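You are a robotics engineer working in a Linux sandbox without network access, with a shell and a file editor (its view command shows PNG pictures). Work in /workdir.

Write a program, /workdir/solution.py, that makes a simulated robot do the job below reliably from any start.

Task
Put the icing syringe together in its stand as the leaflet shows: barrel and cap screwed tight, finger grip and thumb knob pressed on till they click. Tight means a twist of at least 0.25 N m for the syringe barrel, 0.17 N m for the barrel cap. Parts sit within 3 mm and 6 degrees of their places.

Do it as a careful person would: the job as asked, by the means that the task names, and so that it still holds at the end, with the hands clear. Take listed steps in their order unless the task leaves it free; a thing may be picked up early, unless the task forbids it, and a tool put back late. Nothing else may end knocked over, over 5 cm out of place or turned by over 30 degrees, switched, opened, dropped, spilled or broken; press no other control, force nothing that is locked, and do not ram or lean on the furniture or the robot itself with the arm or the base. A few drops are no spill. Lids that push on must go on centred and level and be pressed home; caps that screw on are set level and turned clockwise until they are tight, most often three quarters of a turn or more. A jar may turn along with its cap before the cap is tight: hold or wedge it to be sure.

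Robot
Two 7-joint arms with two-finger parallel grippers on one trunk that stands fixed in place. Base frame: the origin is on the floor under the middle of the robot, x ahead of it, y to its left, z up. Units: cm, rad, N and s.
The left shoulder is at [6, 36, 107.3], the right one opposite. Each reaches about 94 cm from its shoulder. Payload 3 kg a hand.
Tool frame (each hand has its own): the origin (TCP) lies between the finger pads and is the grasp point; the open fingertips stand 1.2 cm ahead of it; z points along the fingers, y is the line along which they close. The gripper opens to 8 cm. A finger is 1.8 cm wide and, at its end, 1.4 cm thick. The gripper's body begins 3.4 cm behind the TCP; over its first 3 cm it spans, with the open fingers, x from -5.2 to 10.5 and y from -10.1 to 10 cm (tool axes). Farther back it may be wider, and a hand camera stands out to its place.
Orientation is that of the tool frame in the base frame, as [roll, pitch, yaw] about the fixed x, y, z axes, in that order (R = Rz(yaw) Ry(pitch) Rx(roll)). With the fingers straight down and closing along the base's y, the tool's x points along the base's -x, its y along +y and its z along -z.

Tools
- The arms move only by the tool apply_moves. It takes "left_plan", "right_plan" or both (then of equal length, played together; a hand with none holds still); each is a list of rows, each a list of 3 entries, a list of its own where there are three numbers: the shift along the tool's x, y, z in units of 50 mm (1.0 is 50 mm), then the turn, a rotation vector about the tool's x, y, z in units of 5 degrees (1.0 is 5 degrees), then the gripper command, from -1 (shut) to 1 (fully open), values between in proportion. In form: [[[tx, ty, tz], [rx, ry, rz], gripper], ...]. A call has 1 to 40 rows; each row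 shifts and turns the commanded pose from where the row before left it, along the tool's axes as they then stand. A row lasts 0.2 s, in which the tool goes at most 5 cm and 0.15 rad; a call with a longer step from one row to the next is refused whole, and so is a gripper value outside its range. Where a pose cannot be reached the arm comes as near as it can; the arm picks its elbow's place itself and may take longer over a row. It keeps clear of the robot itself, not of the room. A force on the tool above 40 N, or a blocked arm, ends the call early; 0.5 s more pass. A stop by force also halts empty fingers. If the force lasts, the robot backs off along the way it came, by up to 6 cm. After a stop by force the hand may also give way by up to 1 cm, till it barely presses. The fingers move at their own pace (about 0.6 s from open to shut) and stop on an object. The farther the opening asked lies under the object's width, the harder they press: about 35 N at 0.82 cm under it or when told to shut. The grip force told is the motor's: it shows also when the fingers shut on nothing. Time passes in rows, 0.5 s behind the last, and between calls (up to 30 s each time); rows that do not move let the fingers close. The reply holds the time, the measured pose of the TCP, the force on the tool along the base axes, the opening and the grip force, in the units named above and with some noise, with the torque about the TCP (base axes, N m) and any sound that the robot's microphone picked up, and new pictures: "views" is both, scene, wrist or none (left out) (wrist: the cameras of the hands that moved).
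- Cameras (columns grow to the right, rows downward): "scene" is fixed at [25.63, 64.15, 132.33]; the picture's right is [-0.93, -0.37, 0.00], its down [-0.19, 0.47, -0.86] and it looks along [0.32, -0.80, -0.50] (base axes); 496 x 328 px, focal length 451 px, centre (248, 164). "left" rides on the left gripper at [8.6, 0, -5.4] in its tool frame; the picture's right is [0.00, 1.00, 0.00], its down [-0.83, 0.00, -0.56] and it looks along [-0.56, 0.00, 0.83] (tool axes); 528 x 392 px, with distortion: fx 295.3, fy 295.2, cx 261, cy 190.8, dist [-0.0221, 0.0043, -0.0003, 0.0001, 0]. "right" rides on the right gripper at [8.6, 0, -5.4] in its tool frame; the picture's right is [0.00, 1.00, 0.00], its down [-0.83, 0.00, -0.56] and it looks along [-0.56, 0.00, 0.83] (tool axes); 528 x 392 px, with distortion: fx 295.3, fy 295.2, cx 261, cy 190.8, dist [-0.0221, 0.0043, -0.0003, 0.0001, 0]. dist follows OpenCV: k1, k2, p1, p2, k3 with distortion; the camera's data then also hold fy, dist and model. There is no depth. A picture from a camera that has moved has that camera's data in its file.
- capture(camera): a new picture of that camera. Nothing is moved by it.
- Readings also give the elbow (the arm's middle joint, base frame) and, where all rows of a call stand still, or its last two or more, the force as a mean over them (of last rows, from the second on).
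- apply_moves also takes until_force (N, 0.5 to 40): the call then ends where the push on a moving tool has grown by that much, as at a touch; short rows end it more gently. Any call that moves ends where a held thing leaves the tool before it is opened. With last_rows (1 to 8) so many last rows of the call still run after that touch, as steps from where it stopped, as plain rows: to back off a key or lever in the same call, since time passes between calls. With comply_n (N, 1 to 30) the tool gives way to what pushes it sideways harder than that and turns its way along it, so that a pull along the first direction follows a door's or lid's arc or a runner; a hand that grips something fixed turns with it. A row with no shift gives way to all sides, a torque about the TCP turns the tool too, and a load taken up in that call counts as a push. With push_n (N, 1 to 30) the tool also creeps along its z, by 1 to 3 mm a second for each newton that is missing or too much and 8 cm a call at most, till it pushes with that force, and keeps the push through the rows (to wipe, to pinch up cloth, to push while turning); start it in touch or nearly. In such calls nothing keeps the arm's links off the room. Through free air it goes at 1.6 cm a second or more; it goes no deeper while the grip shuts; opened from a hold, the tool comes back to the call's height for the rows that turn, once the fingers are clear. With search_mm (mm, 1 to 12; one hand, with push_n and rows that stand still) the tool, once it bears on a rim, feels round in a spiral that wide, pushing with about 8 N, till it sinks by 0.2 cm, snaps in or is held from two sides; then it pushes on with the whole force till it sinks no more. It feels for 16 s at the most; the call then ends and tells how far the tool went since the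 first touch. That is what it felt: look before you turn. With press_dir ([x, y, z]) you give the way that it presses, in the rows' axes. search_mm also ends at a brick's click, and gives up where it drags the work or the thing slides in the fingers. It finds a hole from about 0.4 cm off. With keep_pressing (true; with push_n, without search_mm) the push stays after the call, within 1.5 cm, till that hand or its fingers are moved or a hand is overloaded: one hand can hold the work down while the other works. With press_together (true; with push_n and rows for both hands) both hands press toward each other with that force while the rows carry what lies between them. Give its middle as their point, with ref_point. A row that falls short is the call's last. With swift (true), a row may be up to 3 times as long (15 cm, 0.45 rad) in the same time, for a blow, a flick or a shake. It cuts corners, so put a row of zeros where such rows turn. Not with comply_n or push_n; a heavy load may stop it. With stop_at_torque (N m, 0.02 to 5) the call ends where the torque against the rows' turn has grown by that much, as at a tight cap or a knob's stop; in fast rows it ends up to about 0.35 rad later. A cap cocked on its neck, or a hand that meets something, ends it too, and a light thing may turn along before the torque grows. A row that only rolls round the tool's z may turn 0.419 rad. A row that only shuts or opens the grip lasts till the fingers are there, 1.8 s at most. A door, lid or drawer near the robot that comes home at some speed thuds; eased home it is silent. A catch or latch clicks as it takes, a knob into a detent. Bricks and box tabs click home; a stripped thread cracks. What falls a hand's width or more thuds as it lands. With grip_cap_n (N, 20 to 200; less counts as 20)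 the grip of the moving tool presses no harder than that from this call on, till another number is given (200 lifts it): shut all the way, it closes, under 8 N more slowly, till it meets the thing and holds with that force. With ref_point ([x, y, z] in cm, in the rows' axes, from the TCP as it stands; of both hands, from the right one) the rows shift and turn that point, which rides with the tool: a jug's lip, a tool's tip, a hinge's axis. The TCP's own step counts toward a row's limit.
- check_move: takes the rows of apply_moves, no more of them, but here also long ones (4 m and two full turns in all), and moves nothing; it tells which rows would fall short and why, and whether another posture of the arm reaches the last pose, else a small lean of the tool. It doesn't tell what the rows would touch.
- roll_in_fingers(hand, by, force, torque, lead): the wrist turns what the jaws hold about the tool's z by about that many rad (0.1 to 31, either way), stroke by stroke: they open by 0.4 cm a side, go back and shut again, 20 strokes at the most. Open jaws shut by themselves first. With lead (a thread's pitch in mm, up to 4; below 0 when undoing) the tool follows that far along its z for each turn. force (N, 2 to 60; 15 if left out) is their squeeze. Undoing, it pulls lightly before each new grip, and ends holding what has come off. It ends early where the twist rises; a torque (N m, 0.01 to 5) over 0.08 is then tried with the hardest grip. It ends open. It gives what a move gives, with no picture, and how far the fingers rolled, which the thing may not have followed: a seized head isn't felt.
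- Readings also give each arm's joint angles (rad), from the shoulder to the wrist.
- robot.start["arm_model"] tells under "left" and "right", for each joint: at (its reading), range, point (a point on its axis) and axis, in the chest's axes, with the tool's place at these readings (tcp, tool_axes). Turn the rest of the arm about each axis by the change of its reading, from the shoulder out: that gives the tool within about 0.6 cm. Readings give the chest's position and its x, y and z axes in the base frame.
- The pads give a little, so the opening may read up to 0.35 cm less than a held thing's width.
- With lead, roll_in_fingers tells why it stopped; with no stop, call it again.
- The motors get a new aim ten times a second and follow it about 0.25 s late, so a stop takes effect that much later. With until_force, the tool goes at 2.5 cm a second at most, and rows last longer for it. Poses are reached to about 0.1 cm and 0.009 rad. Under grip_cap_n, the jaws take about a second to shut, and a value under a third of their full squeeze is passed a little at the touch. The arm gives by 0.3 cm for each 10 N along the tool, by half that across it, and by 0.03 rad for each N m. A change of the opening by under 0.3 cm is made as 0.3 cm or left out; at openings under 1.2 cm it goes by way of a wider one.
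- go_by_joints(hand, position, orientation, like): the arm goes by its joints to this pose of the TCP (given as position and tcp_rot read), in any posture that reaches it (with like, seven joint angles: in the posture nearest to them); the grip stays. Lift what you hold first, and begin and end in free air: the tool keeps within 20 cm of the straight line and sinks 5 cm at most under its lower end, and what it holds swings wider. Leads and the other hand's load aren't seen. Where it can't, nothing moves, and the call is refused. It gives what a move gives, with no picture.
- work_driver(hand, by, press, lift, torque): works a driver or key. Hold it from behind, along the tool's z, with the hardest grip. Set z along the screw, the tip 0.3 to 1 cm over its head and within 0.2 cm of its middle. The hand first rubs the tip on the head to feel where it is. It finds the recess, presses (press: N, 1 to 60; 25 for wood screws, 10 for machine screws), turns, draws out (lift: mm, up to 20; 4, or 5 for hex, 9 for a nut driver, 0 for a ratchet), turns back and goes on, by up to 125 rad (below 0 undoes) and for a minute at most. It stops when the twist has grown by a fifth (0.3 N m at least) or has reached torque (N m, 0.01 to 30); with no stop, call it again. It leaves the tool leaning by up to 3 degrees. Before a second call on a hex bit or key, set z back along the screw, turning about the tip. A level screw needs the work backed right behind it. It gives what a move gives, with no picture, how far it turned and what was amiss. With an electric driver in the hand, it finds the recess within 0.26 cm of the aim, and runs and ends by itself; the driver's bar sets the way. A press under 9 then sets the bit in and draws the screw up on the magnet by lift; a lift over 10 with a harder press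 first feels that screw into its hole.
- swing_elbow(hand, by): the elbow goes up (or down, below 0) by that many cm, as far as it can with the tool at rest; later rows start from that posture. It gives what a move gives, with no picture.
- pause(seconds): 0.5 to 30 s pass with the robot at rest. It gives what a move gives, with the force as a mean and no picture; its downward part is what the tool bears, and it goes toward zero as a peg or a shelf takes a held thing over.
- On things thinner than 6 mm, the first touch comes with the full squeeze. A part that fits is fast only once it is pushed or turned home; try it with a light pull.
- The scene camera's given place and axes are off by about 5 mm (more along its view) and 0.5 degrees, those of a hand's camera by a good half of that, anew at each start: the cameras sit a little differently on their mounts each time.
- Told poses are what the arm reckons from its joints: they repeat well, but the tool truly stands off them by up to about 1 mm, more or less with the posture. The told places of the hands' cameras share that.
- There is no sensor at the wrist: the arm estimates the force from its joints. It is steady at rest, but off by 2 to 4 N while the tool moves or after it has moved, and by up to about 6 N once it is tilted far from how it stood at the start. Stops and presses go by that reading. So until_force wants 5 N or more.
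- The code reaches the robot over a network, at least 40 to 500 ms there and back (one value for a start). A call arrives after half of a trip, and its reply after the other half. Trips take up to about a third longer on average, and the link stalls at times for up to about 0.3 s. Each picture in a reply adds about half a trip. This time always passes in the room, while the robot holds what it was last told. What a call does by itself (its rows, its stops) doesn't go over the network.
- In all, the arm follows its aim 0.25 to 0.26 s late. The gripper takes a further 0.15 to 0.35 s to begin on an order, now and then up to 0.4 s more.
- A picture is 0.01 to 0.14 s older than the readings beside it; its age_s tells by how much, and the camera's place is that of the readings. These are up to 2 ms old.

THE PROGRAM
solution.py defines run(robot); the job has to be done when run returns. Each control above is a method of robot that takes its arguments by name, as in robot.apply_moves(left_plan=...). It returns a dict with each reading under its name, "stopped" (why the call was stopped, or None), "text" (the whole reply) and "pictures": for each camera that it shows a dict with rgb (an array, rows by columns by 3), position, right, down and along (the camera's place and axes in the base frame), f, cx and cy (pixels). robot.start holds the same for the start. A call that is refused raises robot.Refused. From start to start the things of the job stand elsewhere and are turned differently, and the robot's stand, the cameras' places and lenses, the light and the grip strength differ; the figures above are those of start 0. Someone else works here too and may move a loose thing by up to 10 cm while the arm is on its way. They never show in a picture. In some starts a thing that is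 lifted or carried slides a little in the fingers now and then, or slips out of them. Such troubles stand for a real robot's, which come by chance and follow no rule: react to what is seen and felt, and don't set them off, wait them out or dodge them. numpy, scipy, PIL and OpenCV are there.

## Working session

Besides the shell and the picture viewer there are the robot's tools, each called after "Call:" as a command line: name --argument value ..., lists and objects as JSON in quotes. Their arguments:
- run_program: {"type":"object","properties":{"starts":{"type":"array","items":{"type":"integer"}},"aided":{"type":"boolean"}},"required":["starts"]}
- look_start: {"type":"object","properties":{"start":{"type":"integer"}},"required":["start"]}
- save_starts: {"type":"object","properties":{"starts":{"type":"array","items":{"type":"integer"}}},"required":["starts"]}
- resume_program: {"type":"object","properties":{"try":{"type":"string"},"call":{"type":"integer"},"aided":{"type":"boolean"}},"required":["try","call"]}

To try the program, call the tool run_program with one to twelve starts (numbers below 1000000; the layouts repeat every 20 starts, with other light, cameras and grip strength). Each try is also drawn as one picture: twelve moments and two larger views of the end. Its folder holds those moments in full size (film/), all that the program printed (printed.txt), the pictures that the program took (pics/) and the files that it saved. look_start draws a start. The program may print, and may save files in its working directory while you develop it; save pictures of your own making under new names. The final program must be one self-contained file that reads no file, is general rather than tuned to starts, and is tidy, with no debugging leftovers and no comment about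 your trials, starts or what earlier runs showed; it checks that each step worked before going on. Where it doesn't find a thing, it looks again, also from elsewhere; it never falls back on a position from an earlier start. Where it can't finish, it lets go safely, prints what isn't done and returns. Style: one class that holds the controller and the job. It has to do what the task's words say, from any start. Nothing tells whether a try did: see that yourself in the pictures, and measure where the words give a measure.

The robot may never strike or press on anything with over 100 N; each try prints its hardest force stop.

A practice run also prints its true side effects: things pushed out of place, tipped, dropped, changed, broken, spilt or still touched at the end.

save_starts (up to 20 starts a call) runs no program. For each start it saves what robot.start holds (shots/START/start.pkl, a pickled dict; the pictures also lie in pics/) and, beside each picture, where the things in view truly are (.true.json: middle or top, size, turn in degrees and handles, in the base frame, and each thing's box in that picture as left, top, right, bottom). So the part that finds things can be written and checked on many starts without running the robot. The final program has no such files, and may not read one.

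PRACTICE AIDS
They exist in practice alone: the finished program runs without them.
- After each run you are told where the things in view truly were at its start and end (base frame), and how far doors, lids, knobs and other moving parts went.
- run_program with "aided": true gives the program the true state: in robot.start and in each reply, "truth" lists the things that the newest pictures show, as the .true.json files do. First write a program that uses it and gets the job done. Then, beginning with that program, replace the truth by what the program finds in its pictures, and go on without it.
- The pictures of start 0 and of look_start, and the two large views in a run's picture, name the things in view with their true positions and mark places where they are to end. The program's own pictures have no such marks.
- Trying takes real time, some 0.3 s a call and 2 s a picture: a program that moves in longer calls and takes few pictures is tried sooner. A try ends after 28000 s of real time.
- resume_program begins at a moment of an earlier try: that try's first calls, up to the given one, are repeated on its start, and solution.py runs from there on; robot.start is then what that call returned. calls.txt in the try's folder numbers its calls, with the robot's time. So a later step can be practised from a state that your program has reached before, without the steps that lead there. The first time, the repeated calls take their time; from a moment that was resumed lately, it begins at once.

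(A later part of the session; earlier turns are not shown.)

```bash
cd /workdir && cat src/5_job.py
```

```text
# ---------------------------------------------------------------- the job

def part(seat, mouth, holds, squeeze, tilts, slant=0, touch=6, short=0.35, play=0.28, shut=0):
    """seat, mouth: heights of its bottom over the table when it is home, and when it can first meet the rest.
    holds: (height of the gripped spot, how far the TCP stays behind it, width); the first is the one to put it in with,
    at up to slant degrees off its axis. The fingers close with the force squeeze, to the opening shut at the least.
    tilts: how it may be set down for a new grasp, the best first; from those under 60 it falls upright.
    It goes down till the force touch, and may then be short of its seat by short; when its step is done, by play."""
    return Record(seat=seat, mouth=mouth, holds=holds, squeeze=squeeze, tilts=tilts, slant=slant, touch=touch, short=short,
                  play=play, shut=shut)


SQUAT, TALL, CORNERS = (0, 15, 30, 45, 55, 90, 103), (0, 8, 15, 90), 5.77
PARTS = {  # in the leaflet's order
    'ring': part(5.6, 6.5, [(1.65, 0.75, 5.0), (1.05, 0.6, 5.0), (1.05, 0.3, CORNERS)], 30, SQUAT, slant=30, touch=8),
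    'nozzle': part(3.0, 6.0, [(5.2, 0.75, 2.08), (4.6, 0.5, 2.08)], 25, (64, 80), slant=75, short=1.4),
    'seal': part(6.3, 8.7, [(0.33, 1.0, 3.95)], 20, SQUAT, touch=24, short=2.7, play=1.55, shut=3.6),  # the barrel drives it home
    'barrel': part(6.87, 8.7, [(8.5, 0.5, 3.94), (7.0, 0.4, 3.94)], 32, TALL, short=1.75),
    'plunger': part(8.7, 16.9, [(11.4, 0.3, 1.0), (7.0, 0.7, 1.0), (4.5, 0.5, 1.0)], 25, TALL),
    'cap': part(15.7, 22.2, [(2.45, 0.85, 2.0), (0.8, 0.6, 5.0)], 200, SQUAT, short=1.1),
    'grip': part(17.3, 22.2, [(0.85, 0.85, 3.0)], 200, SQUAT, short=0.7),
    'knob': part(21.2, 22.2, [(1.0, 0.5, 2.8)], 200, SQUAT, short=0.6),
}
SNAPPED = ('grip', 'knob')
THREAD, PITCH = 900, 0.3  # degrees from where a thread takes to where it is home; its rise in one turn
FINGER_GAP = 1.2
MOVED = 14  # a thing that is gone from its place is first looked for within this distance
SURE, FAIR = 0.48, 0.33  # shares of a model's edges that a picture bears out


class SyringeJob:
    """One hand works at a time while the other is parked. A step that fails raises RuntimeError and is tried again."""

    def __init__(self, robot):
        self.robot, self.now = robot, robot.start
        self.arms = {hand: make_arm(robot.start, hand) for hand in SIDE}
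        self.cameras = {hand: Record(mount=np.eye(4), wood=None) for hand in SIDE}
        self.openings, self.hand = dict.fromkeys(SIDE, 8.0), 'right'
        self.things, self.leaflets, self.table, self.backdrop = {}, [], None, height_map(())
        self.load, self.carried, self.seated, self.fastened = None, set(), {}, set()
        self.turned = {'barrel': 0, 'cap': 0}
        self.failures, self.chance = 0, np.random.default_rng(0)

    # ------------------------------------------------------------ moving

    def reading(self, name):
        return np.array(self.now[f'{self.hand}_{name}'])

    def tool(self, hand=None):
        hand = hand or self.hand
        return frame(self.now[hand + '_position'], Rotation.from_euler('xyz', self.now[hand + '_tcp_rot']).as_matrix())

    def rows(self, poses):
        steps = np.linalg.inv([self.tool(), *poses[:-1]]) @ poses
        grip = self.openings[self.hand] / 4 - 1
        return [[(s[:3, 3] / 5).tolist(), (np.degrees(log(s[:3, :3])) / 5).tolist(), grip] for s in steps]

    def rolls(self, degrees, count):
        """Rows that turn the tool about its own z; above 0 that is clockwise."""
        return [[[0, 0, 0], [0, 0, float(degrees) / count / 5], self.openings[self.hand] / 4 - 1]] * count

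    def send(self, rows, **options):
        self.now = self.robot.apply_moves(**{self.hand + '_plan': rows}, **options)
        if self.load and not self.holding(self.load.width):
            name, self.load = self.load.name, None
            raise RuntimeError(f'the {name} slipped out of the fingers')

    def holding(self, width):
        return self.reading('gripper_force') > 4 and -0.25 - 0.08 * width < self.reading('opening') - width < 0.3

    def line(self, start, goal, step):
        """Poses after start up to goal, a row apart."""
        return pose_of(paced(stance(self.arms[self.hand], np.array([start, goal])), step))

    def move(self, poses):
        for first in range(0, len(poses), 40):
            chunk = poses[first:first + 40]
            self.send(self.rows(chunk))
            miss = np.linalg.inv(chunk[-1]) @ self.tool()
            if self.now['stopped'] or np.linalg.norm(miss[:3, 3]) > 1.5 or np.linalg.norm(log(miss[:3, :3])) > 0.06:
                raise RuntimeError('the arm did not get where it was sent')

    def rise(self, by):
        """Straight up, slowly at first."""
        clear = raised(self.tool(), 1.5)
        self.move(np.concatenate([self.line(self.tool(), clear, 0.8), self.line(clear, raised(clear, by - 1.5), 3)]))

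    def settle(self, goal):
        """Goes to a pose closely; a last short step downward takes the joints out of their dead band."""
        for _ in range(3):
            self.move(np.concatenate([self.line(self.tool(), raised(goal, 0.3), 2.5), [goal]]))
            if np.linalg.norm((self.tool() - goal)[:3, 3] * (1, 1, 0.25)) < 0.065:
                return

    def descend(self, goal, force):
        """Goes down gently, till the goal or till it bears with this force."""
        poses = self.line(self.tool(), goal, 0.4)
        for first in range(0, len(poses), 40):
            self.send(self.rows(poses[first:first + 40]), until_force=force)
            if self.now['stopped']:
                return

    def push(self, rows, force, **options):
        """Plays rows while pressing straight down."""
        self.send(rows, push_n=force, press_dir=(-self.tool()[2, :3]).tolist(), **options)

    def set_opening(self, opening):
        self.load, self.openings[self.hand] = None, min(float(opening), 8.0)
        self.send(self.rolls(0, 1))

    def close_on(self, width, squeeze, shut=0):
        opening, self.openings[self.hand] = self.openings[self.hand], shut
        self.send(self.rolls(0, 1), grip_cap_n=squeeze)
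        if not self.holding(width):
            self.set_opening(opening)
            raise RuntimeError('the fingers did not close on the part')

    def maps(self, without=(), margins=MARGINS):
        heights = height_map([t for name, t in self.things.items() if name not in without], self.backdrop)
        return [widened(heights, margin) for margin in margins]

    def cloud(self):
        """Points on the hand and its load, in the tool frame."""
        if not self.load:
            return hand_cloud(self.openings[self.hand])
        load = apply(self.load.hold, SHAPES[self.load.name].skin[::2])
        return np.concatenate([hand_cloud(self.load.width), load]).astype(np.float32)

    def rate(self, hand, poses, cloud, maps, reserve=0):
        """What each pose costs in room, joint margins and way to go; infinite where it cannot be taken.
        reserve is how far the wrist must then still be able to turn clockwise."""
        cost = np.array([np.inf, 3, 1.2, 0.4, 0])[clearance(poses, cloud, maps)]
        free, arm = np.flatnonzero(cost < np.inf), self.arms[hand]
        if len(free):
            start, goals = stance(arm, self.tool(hand)), stance(arm, poses[free])
            joints, missing, links = postures(arm, self.now[hand + '_joint angles'], start, goals)
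            margin = np.minimum(joints - arm.limits[:, 0], arm.limits[:, 1] - joints - (0, 0, 0, 0.1, 0, 0, 0)).min(1)
            margin = np.minimum(margin, np.radians(wrist_room(arm, joints)[0] - reserve))
            usable = (missing < 0.003) & (margin > 0.1) & (link_room(links, maps[0]) > 0)
            cost[free] += np.where(usable, 6 * ramp(-margin, -0.5, 0) ** 2, np.inf)
            cost[free] += 0.2 * abs(goals[:, 5] - start[5]) + 0.05 * np.maximum(0, -arm.side * goals[:, 1] - 10)
        return cost + self.failures * self.chance.random(len(poses))

    def cheapest(self, poses, cost):
        if cost.min() == np.inf:
            raise RuntimeError('there is no room for the hand')
        return poses[cost.argmin()]

    def travel(self, goal):
        """Goes to a pose, straight or by a bend, rising over what is in the way. A load is carried low."""
        arm, cloud, (bare, *wide) = self.arms[self.hand], self.cloud(), self.maps(margins=(0, 2.25, 1.25))
        start, end = stance(arm, np.array([self.tool(), goal]))
        for heights, span in product(np.maximum(np.clip(wide, TABLE + 2, TABLE + 31), bare), ((0, 99), (0, 42), (48, 99))):
            corners = np.array([start, start, end, end])
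            corners[1:3, 0] = np.clip(corners[1:3, 0], *span)
            way = np.array([start, *paced(corners, 1.2)])
            if self.load:
                way[1:-1, 2] = min(start[2], end[2])
            room = np.minimum(headroom(pose_of(way), cloud, [heights])[0],
                              link_room(postures(arm, self.reading('joint angles'), start, way)[2], heights) + 1)
            room[0] *= room[0] > -50  # it may begin right at the wall
            way[:, 2] = arch(way[:, 2] - np.minimum(room, 0), 1.2)
            if way[:, 2].max() > max(118, start[2] + 1, end[2] + 1):
                continue
            poses = pose_of(paced(np.array([start, *way, end]), 3.5 if self.load else 4.3))
            sparse = poses[::-1][::len(poses) // 40 + 1][::-1]
            if 'fall short' not in self.robot.check_move(**{self.hand + '_plan': self.rows(sparse)})['text']:
                return self.move(poses)
        raise RuntimeError('there is no clear way for the arm')

    def park(self):
        side = SIDE[self.hand]
        self.travel(pointing_down((36, 44 * side, 108), -40 * side))

    def use(self, hand):
        if hand != self.hand:
            self.park()
            self.hand = hand

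    # ------------------------------------------------------------ looking

    def look(self):
        picture = self.robot.capture(camera=self.hand)['pictures'][self.hand]
        held = [apply(self.load.hold, solid) for solid in SOLIDS[self.load.name]] if self.load else []
        return make_view(picture, self.cameras[self.hand], float(self.reading('opening')), self.tool(), held)

    def look_twice(self, pose, point):
        """Two views of a point under the hand: one from turned aside, and one from over this pose."""
        cloud, maps, lifts = self.cloud(), self.maps(), np.array([0, 3, 6, 10])
        above = np.array([raised(pose, lift) for lift in lifts])
        last = self.cheapest(above, self.rate(self.hand, above, cloud, maps) + 0.1 * lifts)
        choices = np.array(list(product((80, -80, 55, -55, 30, -30), lifts)))
        aside = np.array([raised(spun(pose, point, spin), lift) for spin, lift in choices])
        cost = self.rate(self.hand, aside, cloud, maps) + 40 / abs(choices[:, 0]) + 0.1 * choices[:, 1]
        views = []
        for goal in [aside[cost.argmin()], last] if cost.min() < np.inf else [last]:
            self.travel(goal)
            views.append(self.look())
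        return views

    def look_round(self, point, distance, count):
        """Views of a point from well different sides."""
        yaws, tilts = np.array(list(product(range(0, 360, 20), (-10, -25)))).T
        poses = pointing_down((0, 0, 0), yaws, tilts)
        poses[:, :3, 3] = point - poses[:, :3, :3] @ (CAMERA_PLACE + distance * CAMERA_AXIS)
        cost, chosen, views = self.rate(self.hand, poses, self.cloud(), self.maps()), [], []
        while len(chosen) < count and cost.min() < np.inf:
            chosen.append(cost.argmin())
            cost[abs(wrap(yaws - yaws[chosen[-1]])) < 70] = np.inf
        now, then = (stance(self.arms[self.hand], p)[..., 5] for p in (self.tool(), poses[chosen]))
        for i in np.argsort(then)[::1 if not chosen or now < then.mean() else -1]:
            self.travel(poses[chosen[i]])
            views.append(self.look())
        return views

    def look_at_stand(self):
        """Two views from over the stand, in which it is measured anew."""
        for _ in range(3):
            if 'stand' not in self.things:
                self.find('stand')
            stand = self.things['stand']
            over = apply(stand.pose, (stand.shape.skin[:, 2].max() + 6) * Z)
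            poses = pointing_down(over, heading(-self.tool()[:3, 0]) + np.arange(0, 360, 30))
            views = self.look_twice(self.cheapest(poses, self.rate(self.hand, poses, self.cloud(), self.maps())), over)
            if self.track('stand', views):
                return views
        raise RuntimeError('the stand is not where it seemed to be')

    def sweep(self):
        """Views of the whole table from above, with both hands."""
        views = []
        for hand in sorted(SIDE, key=lambda hand: hand != self.hand):
            self.use(hand)
            self.openings[hand] = 8.0
            for y in (50, 34, 18, 2) if hand == 'left' else (-36, -20, -4, 12):
                self.travel(pointing_down((53, y, 110), -90 * SIDE[hand], -22) @ frame(-CAMERA_PLACE))
                views.append(self.look())
        return views

    def others(self, name):
        return self.leaflets + [t for other, t in self.things.items() if other != name and (name, other) != ('seal', 'holder')]

    def search(self, name, views, least=FAIR, near=(0, 0), within=np.inf):
        """Looks for a thing in these views, within so far of a place, and notes where it is; tells whether it is there.
        Where no resting pose fits well, the likeliest spots are tried at any tilt."""
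        known, grounds = self.others(name), (PEG_HEIGHT, 0) if name == 'seal' else (0,)
        cells = self.table & (np.linalg.norm(CELLS - near[:2], axis=-1) < within)
        guesses = search_table(name, views, known, cells, grounds, self.stack_shape() if name == 'stand' else SHAPES[name])
        found, rounds = guesses[:1], 3 * (name != 'stand')
        while guesses and len(found) <= rounds and max(thing.match for thing in found) < 1.2 * SURE:
            found.append(search_round(guesses[0], views, known))
            found[-1].score *= found[-1].match > SURE
            guesses = [guess for guess in guesses if np.linalg.norm(middle_of(guess) - middle_of(guesses[0])) > 3]
        if name in self.carried and 'stand' in self.things and np.linalg.norm(self.things['stand'].pose[:2, 3] - near[:2]) < within:
            found.append(self.search_seat(name, views))
        found = [thing for thing in found if thing.match > least and thing.score > 0.6 * FAIR]
        if found:
            self.things[name] = max(found, key=lambda thing: thing.score)
            self.complete(name, views)
        return bool(found)

    def search_seat(self, name, views):
        spec = PARTS[name]
        return search_stand(name, views, self.others(name), self.seat_pose(name, 0), min(spec.mouth - spec.seat, 3) + 1.6)

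    def complete(self, name, views):
< truncated lines 269-583 >
... 5)
        self.close_on(plan.width, PARTS[name].squeeze, PARTS[name].shut)
        miss = (np.linalg.inv(goal) @ self.tool())[:3, 3] * (1, 0, 1)
        self.load = Record(name=name, width=plan.width, hold=frame(-miss) @ plan.hold)
        self.carried.add(name)
        del self.things[name]
        self.rise(3)
        return plan.rest

    def set_down(self, tilt):
        """Sets the load down on a free spot of the table."""
        load, spots = self.load, self.free_spots(self.load.name)
        rest, cost = self.rest_pose(load.name, self.hand, load.hold, load.width, tilt, spots) if spots else (None, np.inf)
        if cost == np.inf:
            raise RuntimeError(f'there is no place to set the {load.name} down')
        self.check_hold(self.look_twice(raised(rest, 3) @ np.linalg.inv(load.hold), rest[:3, 3]))
        self.settle(raised(rest, 1) @ np.linalg.inv(load.hold))
        self.descend(raised(rest, -0.5) @ np.linalg.inv(load.hold), 5)
        self.set_opening(load.width + FINGER_GAP)
        self.things[load.name] = make_thing(load.name, rest, TUMBLED if tilt % 90 else RESTING)
        self.rise(6)

    def lay_aside(self):
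        self.set_down(PARTS[self.load.name].tilts[0])

    # ------------------------------------------------------------ putting parts in

    def stack_shape(self):
        """The stand with the parts that are in it."""
        return shape(SOLIDS['stand'] + [apply(place, solid) for name, place in self.seated.items() for solid in SOLIDS[name]])

    def note_seated(self, name, spin):
        self.things.pop(name, None)
        self.seated[name] = frame(PARTS[name].seat * Z, turn(Z, spin))
        self.things['stand'].shape = self.stack_shape()

    def unseat(self, name):
        del self.seated[name]
        self.things['stand'].shape = self.stack_shape()

    def rod_tip(self, views):
        """Where the plunger's tip is; its rod may lean a little."""
        rod = make_thing('rod', self.seat_pose('knob', 0) @ frame(0.95 * Z), (0.2, 0.2, 0.1, 1, 1, 1))
        fit([rod], views, (), (6, 4, 2.5, 1.5, 1))
        return rod.pose[:2, 3]

    def insert(self, name):
        """Brings the held part over the stand and lowers it till it bears."""
        spec, load = PARTS[name], self.load
        for _ in range(4):
            if 'stand' not in self.things:
                self.find('stand')
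            if not self.load:
                raise RuntimeError('the stand was moved')
            spin, cost = self.seat_spin(name, self.hand, load.hold, load.width)
            if cost == np.inf:
                self.lay_aside()
                raise RuntimeError(f'this hand cannot put the {name} in')
            over = raised(self.seat_pose(name, spin), spec.mouth - spec.seat + (4.2 if name == 'nozzle' else 2.5))
            views = self.look_twice(over @ np.linalg.inv(load.hold), over[:3, 3])
            self.check_hold(views)
            if self.track('stand', views):
                break
        else:
            raise RuntimeError('the stand is not where it seemed to be')
        seat = self.seat_pose(name, spin)
        if name in ('cap', 'knob'):
            seat[:2, 3] = self.rod_tip(views)
        goal = seat @ np.linalg.inv(load.hold)
        self.settle(raised(goal, spec.mouth - spec.seat + 0.6))
        self.descend(raised(goal, -0.4 - spec.touch / 15), spec.touch)
        if not self.now['stopped']:
            raise RuntimeError(f'the stand is not under the {name}')
        if self.height_over_seat() > spec.short:
            self.push(self.rolls(0, 4), 10, search_mm=3)
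            self.descend(raised(self.tool(), -self.height_over_seat() - 0.5), spec.touch)
        if self.height_over_seat() > spec.short:
            raise RuntimeError(f'the {name} did not go in')
        if name == 'barrel':  # it has to press the seal in before its thread takes
            self.push(self.rolls(0, 12), 27)
        if name in SNAPPED:
            self.press_home(name)
        self.note_seated(name, spin)

    def height_over_seat(self):
        return (self.tool() @ self.load.hold)[2, 3] - TABLE - PARTS[self.load.name].seat

    def press_home(self, name):
        """Presses on till the part clicks."""
        for force in (28, 34):
            self.descend(raised(self.tool(), -0.6 - force / 15), force)
            if 'snap' in self.now['text']:
                return self.fastened.add(name)

    def press_with_tips(self, name):
        """Presses a part that sits too high with the fingertips, one on each side of the stand's axis."""
        self.openings[self.hand] = 2.3 if name == 'seal' else 1.3
        self.look_at_stand()
        top = apply(self.seat_pose(name, 0), (1.2 + {'seal': 1.9, 'grip': 1.15}.get(name, SHAPES[name].skin[:, 2].max())) * Z)
        yaws = heading(self.seat_pose(name, 0)[:3, 0]) + heading(self.seated[name][:3, 0]) + np.arange(0, 360, LOOKS[name][1] or 30)
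        poses = pointing_down(top + 2 * Z, yaws)
        pose = self.cheapest(poses, self.rate(self.hand, poses, self.cloud(), self.maps(['stand'])))
        self.travel(raised(pose, 5))
        self.settle(pose)
        self.descend(raised(pose, -2.3), 8)
        self.press_home(name)
        self.rise(7)

    def mount(self, name):
        """Fetches a part and puts it in its place, setting it down on the way where it needs a new grasp."""
        for _ in range(5):
            if name not in self.things and not self.load:
                self.find(name)
            if name in self.things and self.is_home(self.things[name], PARTS[name].play):
                return self.note_seated(name, heading(self.things[name].pose[:3, 0]) - heading(self.seat_pose(name, 0)[:3, 0]))
            rest = None if self.load else self.pick(name)
            if rest is None:
                return self.insert(name)
            self.set_down(rest)
        raise RuntimeError(f'the {name} could not be brought upright')

    # ------------------------------------------------------------ screwing

    def steady_twist(self):
        self.now = self.robot.pause(seconds=0.5)
        return self.reading('wrist_torque')[2]

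    def twist(self, rows, width, push):
        """Turns what the fingers hold while pressing the stand onto the table, and lets go.
        Returns the twist that it bore, against the reading with open fingers."""
        self.push(self.rolls(0, 5), push)
        self.push(rows(), push)
        if self.now['stopped']:
            raise RuntimeError('the turn was stopped')
        loaded = self.steady_twist()
        self.set_opening(width + FINGER_GAP)
        return loaded - self.steady_twist()

    def stroke(self, name, axis, degrees, push):
        """One clockwise stroke of the wrist on a part that stands on its thread; returns the twist at its end."""
        spec, arm = PARTS[name], self.arms[self.hand]
        height, behind, width = spec.holds[0]
        if not self.load:
            ahead, back = wrist_room(arm, self.reading('joint angles')) - 25
            if ahead < degrees:
                back = min(back, max(degrees, 120) - ahead)
                self.send(self.rows(raised(self.tool(), 1)[None]) + self.rolls(-back, int(back / 22) + 1))
            lift = spec.seat + height + behind + PITCH * max(0, THREAD - self.turned[name]) / 360
            self.settle(pointing_down((*axis, TABLE + lift), heading(-self.tool()[:3, 0])))
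            self.close_on(width, spec.squeeze)
        degrees = min(degrees, wrist_room(arm, self.reading('joint angles'))[0] - 25)
        twist = self.twist(lambda: self.rolls(degrees, int(degrees / (15 if degrees > 45 else 5)) + 1), width, push)
        self.turned[name] += degrees
        if twist < 0.12:  # a part that turns freely draws the fingers to its axis; one that they slip on does not
            axis[:] = self.tool()[:2, 3]
        return twist

    def reach_over(self, name):
        """Brings the open fingers down round a part that stands on its thread."""
        spec = PARTS[name]
        height, behind, width = spec.holds[0]
        self.openings[self.hand] = width + FINGER_GAP
        self.look_at_stand()
        goal = pointing_down(apply(self.seat_pose(name, 0), (height + behind + 0.8) * Z), heading(-self.tool()[:3, 0]))
        self.settle(raised(goal, 3.5))
        self.descend(goal, 7)
        if self.now['stopped']:
            raise RuntimeError(f'the fingers met something on their way to the {name}')

    def screw_barrel(self):
        if not self.load:
            self.reach_over('barrel')
        axis, firm = self.tool()[:2, 3], 0
        while firm < 2:
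            if self.turned['barrel'] > 1.6 * THREAD:
                self.unseat('barrel')
                raise RuntimeError('the barrel does not get tight')
            left = THREAD - 15 - self.turned['barrel']
            degrees, push = (min(left, 270), 14) if left > 20 and not firm else (13 if firm else 22, 18)
            firm += self.stroke('barrel', axis, degrees, push) > (0.27 if firm else 0.32)
        self.rise(8)

    def screw_cap(self):
        """The boss slips in the fingers before the cap is tight, so the last bit is done by the rim."""
        if self.turned['cap'] < THREAD + 30:
            if not self.load:
                self.reach_over('cap')
            axis = self.tool()[:2, 3]
            while self.turned['cap'] < THREAD + 30:
                self.stroke('cap', axis, max(40, min(THREAD + 40 - self.turned['cap'], 270)), 7)
            self.rise(7)
        if not self.tighten_cap():
            self.turned['cap'] = THREAD - 360
            raise RuntimeError('the cap does not get tight')

    def tighten_cap(self):
        """Short strokes on the cap's rim, with the hand aslant to clear the rod.
        The cap is tight when it bears the twist twice, or when it drags the pressed stand round with it."""
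        height, _, width = PARTS['cap'].holds[1]
        self.openings[self.hand] = width + FINGER_GAP
        self.look_at_stand()
        before, middle = self.things['stand'].pose, apply(self.seat_pose('cap', 0), height * Z)
        yaws, tilts = np.array(list(product(range(0, 360, 15), (-60, -70, 60, 70)))).T
        poses, cloud, maps = pointing_down(middle, yaws, tilts) @ frame(-0.3 * Z), self.cloud(), self.maps(['stand'])
        cost = self.rate(self.hand, poses, cloud, maps) + self.rate(self.hand, spun(poses, middle, -15), cloud, maps)
        cost[brushes(poses, width + FINGER_GAP, self.things['stand'])] = np.inf
        start, firm = self.cheapest(poses, cost), []
        self.travel(raised(start, 8))
        self.settle(raised(start, 2))
        self.descend(start, 7)
        while sum(firm) < 2 and len(firm) < 4:
            self.settle(start)
            self.close_on(width, 32)
            firm.append(self.twist(lambda: self.rows(spun(self.tool(), middle, np.array([-3, -6, -9]))), width, 11) > 0.24)
        self.rise(8)
        if sum(firm) == 2:
            return True
        self.look_at_stand()
        return difference(self.things['stand'], before)[1] > 3

    # ------------------------------------------------------------ checking

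    def is_home(self, thing, above):
        """Whether a measured part stands on the stand's axis, upright, and no higher than this over its seat."""
        if 'stand' not in self.things:
            return False
        seat = aligned(self.seat_pose(thing.name, 0), thing.pose, 60 if thing.name == 'ring' else 0)
        shift, swing = difference(thing, raised(seat, self.things['stand'].pose[2, 3] - TABLE))
        if thing.name == 'seal':  # it may hang askew on the nozzle, so its highest point counts
            return np.linalg.norm(shift[:2]) < 0.6 and shift[2] + swing / 30 < above and swing < 40
        return np.linalg.norm(shift[:2]) < 0.35 and shift[2] < above and swing < 7

    def confirm(self, name):
        """Looks whether the newest part is home. If it is not, it counts as loose again, and its true place is noted."""
        views, spec = self.look_at_stand(), PARTS[name]
        place = self.seated[name]
        self.unseat(name)
        thing = make_thing(name, self.things['stand'].pose @ place, TUMBLED)
        fit([thing], views, self.others(name), (3, 2, 1.5, 1, 0.8))
        if thing.match < 1.15 * SURE and name not in self.fastened:
            rival = self.search_seat(name, views)
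            thing = rival if rival.match > thing.match + 0.08 and rival.score > FAIR else thing
        if name in self.fastened or thing.match > 0.8 * FAIR and self.is_home(thing, spec.short + 0.2):
            self.note_seated(name, heading(place[:3, 0]))
            return self.is_home(thing, spec.play)
        if thing.match > FAIR:
            self.things[name] = thing
        raise RuntimeError(f'the {name} is not in its place')

    # ------------------------------------------------------------ the whole

    def assemble(self, name):
        if name not in self.seated:
            self.mount(name)
            if name in self.turned:
                self.turned[name] = 0
        if name in self.turned and name not in self.fastened:
            self.screw_barrel() if name == 'barrel' else self.screw_cap()
            self.fastened.add(name)
        if self.load:
            self.set_opening(self.load.width + FINGER_GAP)
            self.rise(7)
        if not self.confirm(name) and name not in self.fastened:
            self.press_with_tips(name)
            if not self.confirm(name) and name not in self.fastened:
                raise RuntimeError(f'the {name} sits too high')

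    def draw_back(self):
        """Gets the hand clear after a failure; a part that is already in the stand is let go."""
        if self.load.name in self.seated if self.load else self.reading('gripper_force') > 4:
            self.set_opening(self.reading('opening') + FINGER_GAP)
        lift = np.clip(108 - self.tool()[2, 3], 0, 2 if self.load else 7)
        self.send(self.rows(self.line(self.tool(), raised(self.tool(), lift), 1)))

    def attempt(self, step, *arguments):
        """Does a step; after a failure it draws back and tries again, a little differently."""
        for self.failures in range(8):
            try:
                if self.failures:
                    self.draw_back()
                return step(*arguments)
            except (RuntimeError, self.robot.Refused) as error:
                trouble = error
        raise RuntimeError(trouble)

    def withdraw(self):
        if self.load:
            self.lay_aside()
        self.park()

    def run(self):
        left = list(PARTS)
        try:
            self.attempt(self.survey)
            while left:
                self.attempt(self.assemble, left[0])
                left.pop(0)
        except RuntimeError as error:
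            print(f'Not done: {", ".join(left)}; {error}.')
        try:
            self.attempt(self.withdraw)
        except RuntimeError as error:
            print(f'Not done: parking the hand; {error}.')


def run(robot):
    SyringeJob(robot).run()
```

```bash
cd /workdir && sed -n 266,590p src/5_job.py
```

```text
        return search_stand(name, views, self.others(name), self.seat_pose(name, 0), min(spec.mouth - spec.seat, 3) + 1.6)

    def complete(self, name, views):
        """What the outline alone does not tell: the barrel's top end, and how the seal's holder lies."""
        thing, holder = self.things[name], self.things.get('holder')
        if name == 'barrel' and abs(thing.pose[2, 2]) < 0.5:
            thing = self.things[name] = slid_home(thing, views, self.others(name))
        if name == 'barrel' and barrel_upside(thing, views, self.others(name)) < -1:
            thing.pose = thing.pose @ frame((0, 0, 10), turn(X, 180))
        if name == 'seal' and thing.pose[2, 2] < 0:
            thing.pose = thing.pose @ frame((0, 0, 0.6), turn(X, 180))
        if name == 'seal' and abs(middle_of(thing)[2] - 0.3 - TABLE - PEG_HEIGHT) < 0.4:
            if not holder or np.linalg.norm((apply(holder.pose, -HOLDER_PEG * X) - thing.pose[:3, 3])[:2]) > 1:
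                self.things['holder'] = find_holder(thing, views, self.others('holder'))

    def find(self, name):
        """Looks for a thing whose place is not known: round the hand, then over the whole table."""
        self.things.pop(name, None)
        if not self.load:
            self.openings[self.hand] = 8.0
        below = self.tool()[:3, 3] * (1, 1, 0) + TABLE * Z
        views = self.look_round(below, 42 if self.load else 34, 3)
        self.review(views)
        if self.search(name, views, SURE, below, MOVED) or self.search(name, views):
            return
        if self.load:
            self.lay_aside()
        views += self.sweep()
        self.review(views)
        if not self.search(name, views):
            raise RuntimeError(f'the {name} is not to be seen')

    def inspect(self, name):
        """Looks at a thing anew, from near and from three sides."""
        middle = middle_of(self.things[name])
        self.use('left' if middle[1] > 0 else 'right')
        self.openings[self.hand] = 8.0
        views = self.look_round(middle, 22, 3)
        self.review(views, but=name)
        if not self.search(name, views, FAIR, middle, MOVED):
            self.find(name)

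    def review(self, views, but=None):
        """Checks the things that these views show well, and looks anew for those that are no longer in their places."""
        gone = []
        for name, thing in self.things.items():
            if name not in ('holder', but):
                trial = altered(thing)
                fit([trial], views, self.others(name), (3, 1.5))
                if trial.shown > 0.7 and trial.match < 0.8 * FAIR:
                    gone.append(name)
        for name in gone:
            self.search(name, views, SURE, middle_of(self.things[name]), MOVED)

    def track(self, name, views):
        """Measures a thing in close views; tells whether it was where it had been thought to be."""
        thing = self.things[name]
        before = thing.pose
        fit([thing], views, self.others(name), (7, 4.5, 3, 2, 1.5, 1, 0.8))
        if thing.match < FAIR:
            if not self.search(name, views, FAIR + 0.04, middle_of(thing), MOVED):
                self.find(name)
                return False
        elif thing.match < SURE:
            self.search(name, views, thing.match + 0.08, middle_of(thing), 4)
        self.complete(name, views)
        self.review(views, but=name)
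        thing = self.things[name]
        thing.pose = aligned(thing.pose, before, LOOKS[name][1])
        shift, swing = difference(thing, before)
        return np.linalg.norm(shift) < 0.8 and swing < 17

    def check_hold(self, views):
        """Measures how the load sits in the fingers, for it may have slid or swung."""
        load, views, trials = self.load, [from_tool(view) for view in views], []
        downward = unit(-self.tool()[2, :3] * (1, 0, 1))
        for swing, slide in product((0, 12, -12, 25, -25), (0, 0.35, 0.7, 1.2)):
            pose = frame(slide * downward, turn(Y, swing)) @ load.hold
            trials.append(make_thing(load.name, pose, (0.2, 0.02, 0.2, 0.3, 3, 0.3), HELD_SHAPES[load.name]))
            fit(trials[-1:], views, (), (6, 4, 3, 2, 1.5, 1))
        best = max(trials, key=lambda trial: trial.match + 0.06 * (trial is trials[0]))
        best.pose = aligned(best.pose, load.hold, LOOKS[load.name][1])
        shift, swing = difference(best, load.hold)
        if best.match > FAIR and (np.linalg.norm(shift) > 0.22 or swing > 2.5):
            load.hold = best.pose

    def survey(self):
        """Finds the table, the leaflets and the parts, and measures how the cameras sit on the hands."""
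        self.hand = 'right'
        self.use('left')
        views = self.sweep()
        for camera in self.cameras.values():
            camera.wood = wood_chroma([v for v in views if v.camera is camera])
        self.map_room(views)
        if not self.search('stand', views, 0.2):
            self.find('stand')
        for name in ('ring', 'cap', 'knob'):
            self.search(name, views, 0.2)
        close = []
        for hand in ('right', 'left'):
            self.use(hand)
            close += self.look_round(self.things['stand'].pose[:3, 3] + 4 * Z, 23, 3)
        marks = {name: pinned(thing) for name, thing in self.things.items() if abs(thing.pose[2, 2]) > 0.99}
        for _ in range(2):
            fit(list(marks.values()), views + close, self.leaflets, (5, 4, 3, 2, 1.5, 1, 0.8), list(self.cameras.values()))
        if marks['stand'].match < 0.9 * SURE:
            raise RuntimeError('the views of the stand do not agree')
        self.things = {'stand': altered(marks['stand'], slack=RESTING)}
        for name in ('ring', 'cap', 'knob', 'barrel', 'plunger', 'grip', 'nozzle', 'seal'):
            self.search(name, views)
        self.map_room(views)

    def map_room(self, views):
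        """The table's top, and a height map of what is not part of the job: leaflets, wall and clutter."""
        wood, seen = wood_cells(views)
        self.table, self.leaflets = table_top(wood), find_leaflets(views, wood, seen)
        heights = cv2.morphologyEx(height_map(self.leaflets), cv2.MORPH_CLOSE, np.ones((3, 3)))
        for leaflet in self.leaflets:
            heights[map_cells(leaflet.pose[:3, 3] + 7.25 * X)[0]:] = TABLE + 100
        known = widened(height_map(self.things.values(), heights), 2)[map_cells(CELLS)] > TABLE + 1
        clutter = (cv2.erode(self.table.astype(np.uint8), np.ones((5, 5))) > 0) & seen & (wood < 0.4) & ~known
        for height in np.arange(1.5, 12, 1.5):
            cells = map_cells(CELLS[clutter])
            heights[cells] = np.maximum(heights[cells], TABLE + height + 0.5)
            clutter &= wood_cells(views, height)[0] < 0.4
        self.backdrop = heights

    # ------------------------------------------------------------ taking parts up

    def grasps(self, name, density):
        """The ways to pinch a part across its axis from above, cheapest first.
        For a tight spot (density above 0) more of them are tried, with the fingers less open, and also askew: the part
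        then turns into line as they close."""
        thing, period, tight = self.things[name], LOOKS[name][1], density > 0
        spins = np.arange(0, 360, period) if period else heading(thing.pose[2]) + np.arange(0, 360, 15)
        grid = np.array(list(product(range(-165, 181, 15), spins, [0])) * max(1, density * (40 if period else 6)), float)
        slants, spins, backs = (grid + tight * self.chance.uniform(-1, 1, grid.shape) * (7.5, 0 if period else 7.5, 0.2)).T
        maps, found = self.maps([name]), []
        for (kind, (height, behind, width)), skew in product(enumerate(PARTS[name].holds), (0, 10, -10, 20, -20) if tight else [0]):
            opening = width / np.cos(np.radians(skew)) + 1.9 * np.tan(np.radians(abs(skew))) + (0.9 if tight else FINGER_GAP)
            flats = 30 if name == 'ring' and width < CORNERS else 0
            grasps = frame(height * Z, turn(Z, spins + flats) @ turn(Y, slants) @ DOWN) @ frame(-(behind + backs[:, None]) * Z)
            poses = spun(thing.pose @ grasps, apply(thing.pose, height * Z), skew)
            index = np.flatnonzero((poses[:, 2, 2] < -0.3) & (abs(poses[:, 2, 1]) < 0.55))
            index = index[clearance(poses[index], hand_cloud(opening), maps[:1]) > 0][:150 * max(1, density)]
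            index = index[~brushes(poses[index], opening, thing)]
            for hand in SIDE:
                cost = self.rate(hand, poses[index], hand_cloud(opening), maps) + 0.3 * (hand != self.hand)
                cost += 6 * abs(poses[index, 2, 1]) + 2 * (1 + poses[index, 2, 2]) + abs(skew) / 20
                found += [Record(hand=hand, hold=np.linalg.inv(grasps[i]), approach=np.linalg.inv(thing.pose) @ poses[i], kind=kind,
                                 slant=abs(slants[i]), width=width, opening=opening, cost=c, rest=None, shift=None)
                          for i, c in zip(index, cost) if c < np.inf]
        return sorted(found, key=lambda grasp: grasp.cost)

    def seat_pose(self, name, spin):
        """Where a part belongs, turned by spin about the stand's axis."""
        stand, spec = self.things['stand'].pose, PARTS[name]
        return frame((*apply(stand, 6 * Z)[:2], TABLE + spec.seat), turn(Z, heading(stand[:3, 0]) + spin))

    def seat_spin(self, name, hand, hold, width):
        """The best turn at which a hand can put in a part held like this, and its cost."""
        spins, spec = np.arange(0, 360, LOOKS[name][1] or 15), PARTS[name]
        if name == 'grip':  # its wings go across two flats, as near as can be to the way the leaflet shows them
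            spins = spins + 60 * round((90 - heading(self.things['stand'].pose[:3, 0])) / 60)
        poses = np.array([raised(self.seat_pose(name, spin), max(1, spec.short)) for spin in spins]) @ np.linalg.inv(hold)
        cloud, maps = hand_cloud(width + FINGER_GAP), self.maps(['stand', name])
        cost = self.rate(hand, poses, cloud, maps, 170 if name in self.turned else 0)
        cost += self.rate(hand, raised(poses, spec.mouth - spec.seat + 1.5), cloud, maps)
        cost[clearance(poses, cloud, [widened(height_map([self.things['stand']]), 0.25)]) == 0] = np.inf
        return spins[cost.argmin()], cost.min() / 2

    def open_room(self, name):
        """For each cell: how far it lies from things other than this one, and how far from the table's edge."""
        taken = self.maps([name], [0.25])[0][map_cells(CELLS)] > TABLE + 0.2
        return [cv2.distanceTransform(free.astype(np.uint8), cv2.DIST_L2, 5) * CELL for free in (~taken, self.table)]

    def free_spots(self, name):
        """Places on the table with room round them, near the stand, and what each costs."""
        room, inland = self.open_room(name)
        stand = self.things['stand'].pose[:2, 3] if 'stand' in self.things else self.tool()[:2, 3]
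        score = np.minimum(room, 9) + np.minimum(inland, 10) - 0.1 * np.linalg.norm(CELLS - stand, axis=-1)
        score -= 6 * ramp(CELLS[..., 0], 55, 75)
        score[(room < 4) | (inland < 4)] = -9
        return [(CELLS[cell], (score.max() - score[cell]) / 3) for cell in peaks(score, 6, 6) if score[cell] > -9]

    def rest_pose(self, name, hand, hold, width, tilt, spots):
        """The best pose in which a hand can let go of a part held like this, tilted so about the fingers' line, and its cost.
        A squat part that is to stand on its edge may fall the last bit."""
        axes = turn(Z, np.arange(0, 360, 20))[:, None] @ turn(Y, [tilt, -tilt] if tilt else [0]) @ turn(Z, 90 - heading(hold[1]))
        axes, model, falls = axes.reshape(-1, 3, 3), SHAPES[name], (0, 1, 2) if tilt > 90 else (0,)
        shifts = np.c_[-(axes @ model.middle)[:, :2], np.full(len(axes), TABLE - (model.skin @ axes[0, 2]).min())]
        rests = np.concatenate([frame(shifts + (*spot, fall), axes) for (spot, _), fall in product(spots, falls)])
        poses = rests @ np.linalg.inv(hold)
        cost = self.rate(hand, poses, hand_cloud(width + FINGER_GAP), self.maps([name]))
        cost += np.repeat([extra + 3 * fall for (_, extra), fall in product(spots, falls)], len(axes))
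        cost += (tilt >= 90) * 2 * self.chance.random(len(cost))  # so that a pose that is of no use is not taken twice
        for i in np.argsort(cost)[:8]:
            if not brushes(poses[[i]], width + FINGER_GAP, make_thing(name, rests[i]))[0]:
                return rests[i], cost[i]
        return None, np.inf

    def direct_grasp(self, name, grasps):
        """The best of these grasps that serves to put the part in, if any."""
        best, least = None, np.inf
        for grasp in sorted(grasps, key=lambda grasp: grasp.cost + grasp.slant / 15):
            cost = grasp.cost + grasp.slant / 15
            if grasp.kind == 0 and grasp.slant <= PARTS[name].slant + 1 and cost < least:
                cost += self.seat_spin(name, grasp.hand, grasp.hold, grasp.width)[1]
                best, least = (grasp, cost) if cost < least else (best, least)
        return best

    def relay_grasp(self, name, grasps):
        """The best of these grasps that serves to set the part down again, at the first of its tilts that can be had."""
        best, least, spots = None, np.inf, self.free_spots(name)
        for tilt in PARTS[name].tilts if spots else ():
            for grasp in grasps[:20]:
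                if grasp.cost < least:
                    cost = grasp.cost + self.rest_pose(name, grasp.hand, grasp.hold, grasp.width, tilt, spots)[1]
                    best, least = (altered(grasp, rest=tilt), cost) if cost < least else (best, least)
            if best:
                return best

    def plan_grasp(self, name):
        """The grasp to take: one to put the part in with, or else one to set it down in a better pose."""
        for density in (0, 1, 5):
            kinds = {}
            for grasp in self.grasps(name, density):
                kinds.setdefault((grasp.hand, grasp.kind, round(heading(grasp.hold[::2, 2]) / 15)), grasp)
            grasps = list(kinds.values())
            best = self.direct_grasp(name, grasps) or self.relay_grasp(name, grasps)
            if best:
                return best

    def lanes(self, name):
        """Shifts that would bring a part into the open, and what each costs; the best first.
        A part that lies goes rather along its axis, and a squat one so that it tips onto its bottom."""
        thing, (bare, wide), inland = self.things[name], self.maps([name], [0, 0.75]), self.open_room(name)[1]
        points, middle, axis, lanes = apply(thing.pose, thing.shape.skin[::4]), middle_of(thing), thing.pose[:3, 2], []
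        for bearing, length in product(heading(axis) + np.arange(0, 360, 15), (3, 5, 8, 11)):
            ahead = turn(Z, bearing)[:, 0]
            way = points + np.arange(1, length + 1)[:, None, None] * ahead
            blocked = (way[..., 2] + 0.3 < bare[map_cells(way)]).mean(1).max()
            if blocked < 0.15 and inland[table_cells(way[-1])].min() > 2:
                grasps = pointing_down(middle + length * ahead + Z, np.arange(0, 360, 30))
                crowded = 1 - clearance(grasps, hand_cloud(5)[::3], [wide]).mean()
                askew = (abs(axis[2]) < 0.5) * (1 + ahead @ axis if PARTS[name].tilts is SQUAT else 1 - abs(ahead @ axis))
                lanes.append((length * ahead, 8 * crowded + 20 * blocked + 2 * askew + 0.1 * length))
        return sorted(lanes, key=lambda lane: lane[1])

    def plan_shove(self, name):
        """The best way to push a part into the open, with the shut fingers or with the lower of the open ones."""
        thing, maps, best = self.things[name], self.maps([name]), Record(cost=np.inf)
        points, middle, count = apply(thing.pose, thing.shape.skin), middle_of(thing), 600
        tall, on_edge = np.ptp(points[:, 2]), PARTS[name].tilts is SQUAT and abs(thing.pose[2, 2]) < 0.5
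        for (shift, extra), opening in product(self.lanes(name), (0, 8)):
            if extra + 3 > best.cost:
                break
            leans, gaps = self.chance.normal(0, 0.4, (count, 3)) * (1, 1, 0), self.chance.uniform(1.2, 3.2, count)
            axes, ahead = exp(leans) @ turn(Z, self.chance.uniform(0, 360, count)) @ DOWN, unit(shift)
            behind = ((points - middle) @ ahead)[abs((points - middle) @ np.cross(Z, ahead)) < 1.8].min()
            starts = middle + (behind - gaps)[:, None] * ahead
            starts[:, 2] = points[:, 2].min() + 0.2 + (0.6 * tall if on_edge else self.chance.uniform(0, 0.6 * tall if tall < 5 else 1, count))
            poses, ways = frame(starts - lowest_tip(axes, opening), axes), shift + (gaps - 0.7)[:, None] * ahead
            index = np.flatnonzero(clearance(poses, hand_cloud(opening)[::4], maps[:1]))[:80]
            index = index[~brushes(poses[index], opening, thing)]
            for hand in SIDE if len(index) else ():
                cost = sum(self.rate(hand, frame(share * ways[index]) @ poses[index], hand_cloud(opening), maps) for share in (0, 0.5, 1))
                cost = cost / 3 + extra + 2 * np.linalg.norm(leans[index], axis=1) + opening / 8
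                if cost.min() < best.cost:
                    i = index[cost.argmin()]
                    best = Record(hand=hand, approach=np.linalg.inv(thing.pose) @ poses[i], opening=opening, shift=ways[i], cost=cost.min())
        if best.cost == np.inf:
            raise RuntimeError(f'there is no way to get at the {name}')
        return best

    def reach_for(self, name):
        """Brings the fingers down round a part, or behind one that has to be pushed first. Returns the plan and its goal."""
        for round_ in range(6):
            for needed in ('stand', name):
                if needed not in self.things:
                    self.find(needed)
            plan, thing = self.plan_grasp(name), self.things[name]
            if not plan and not round_:
                self.inspect(name)
                continue
            plan = plan or self.plan_shove(name)
            self.use(plan.hand)
            self.openings[self.hand] = min(plan.opening, 8.0)
            if self.track(name, self.look_twice(raised(thing.pose @ plan.approach, 8), middle_of(thing))):
                goal = self.things[name].pose @ plan.approach
                if clearance(goal[None], self.cloud(), self.maps([name], [0]))[0]:
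                    break
        else:
            raise RuntimeError(f'the {name} is not where it seemed to be')
        self.settle(raised(goal, 2.5 if plan.shift is None else 6))
        self.descend(goal, 7)
        if np.linalg.norm((self.tool() - goal)[:3, 3]) > 0.3:
            raise RuntimeError(f'the fingers met something on their way to the {name}')
        return plan, goal

    def shove(self, name, shift):
        start = self.tool()
        self.descend(frame(shift) @ start, 12)
        self.things[name].pose = frame(0.8 * (self.tool() - start)[:3, 3] * (1, 1, 0)) @ self.things[name].pose
        self.move(self.line(self.tool(), frame(-0.15 * shift) @ self.tool(), 1))
        self.rise(7)

    def pick(self, name):
        """Takes a part up; returns the tilt at which it has to be set down first, or None."""
        for _ in range(4):
            plan, goal = self.reach_for(name)
            if plan.shift is None:
                break
            self.shove(name, plan.shift)
        else:
            raise RuntimeError(f'the {name} stays in a tight spot')
        if name == 'seal' and (self.failures or name in self.carried):  # it is so flat that the fingertips must go right down
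            self.descend(raised(goal, -0.35), 5)
        self.close_on(plan.width, PARTS[name].squeeze, PARTS[name].shut)
        miss = (np.linalg.inv(goal) @ self.tool())[:3, 3] * (1, 0, 1)
        self.load = Record(name=name, width=plan.width, hold=frame(-miss) @ plan.hold)
        self.carried.add(name)
        del self.things[name]
        self.rise(3)
        return plan.rest
```

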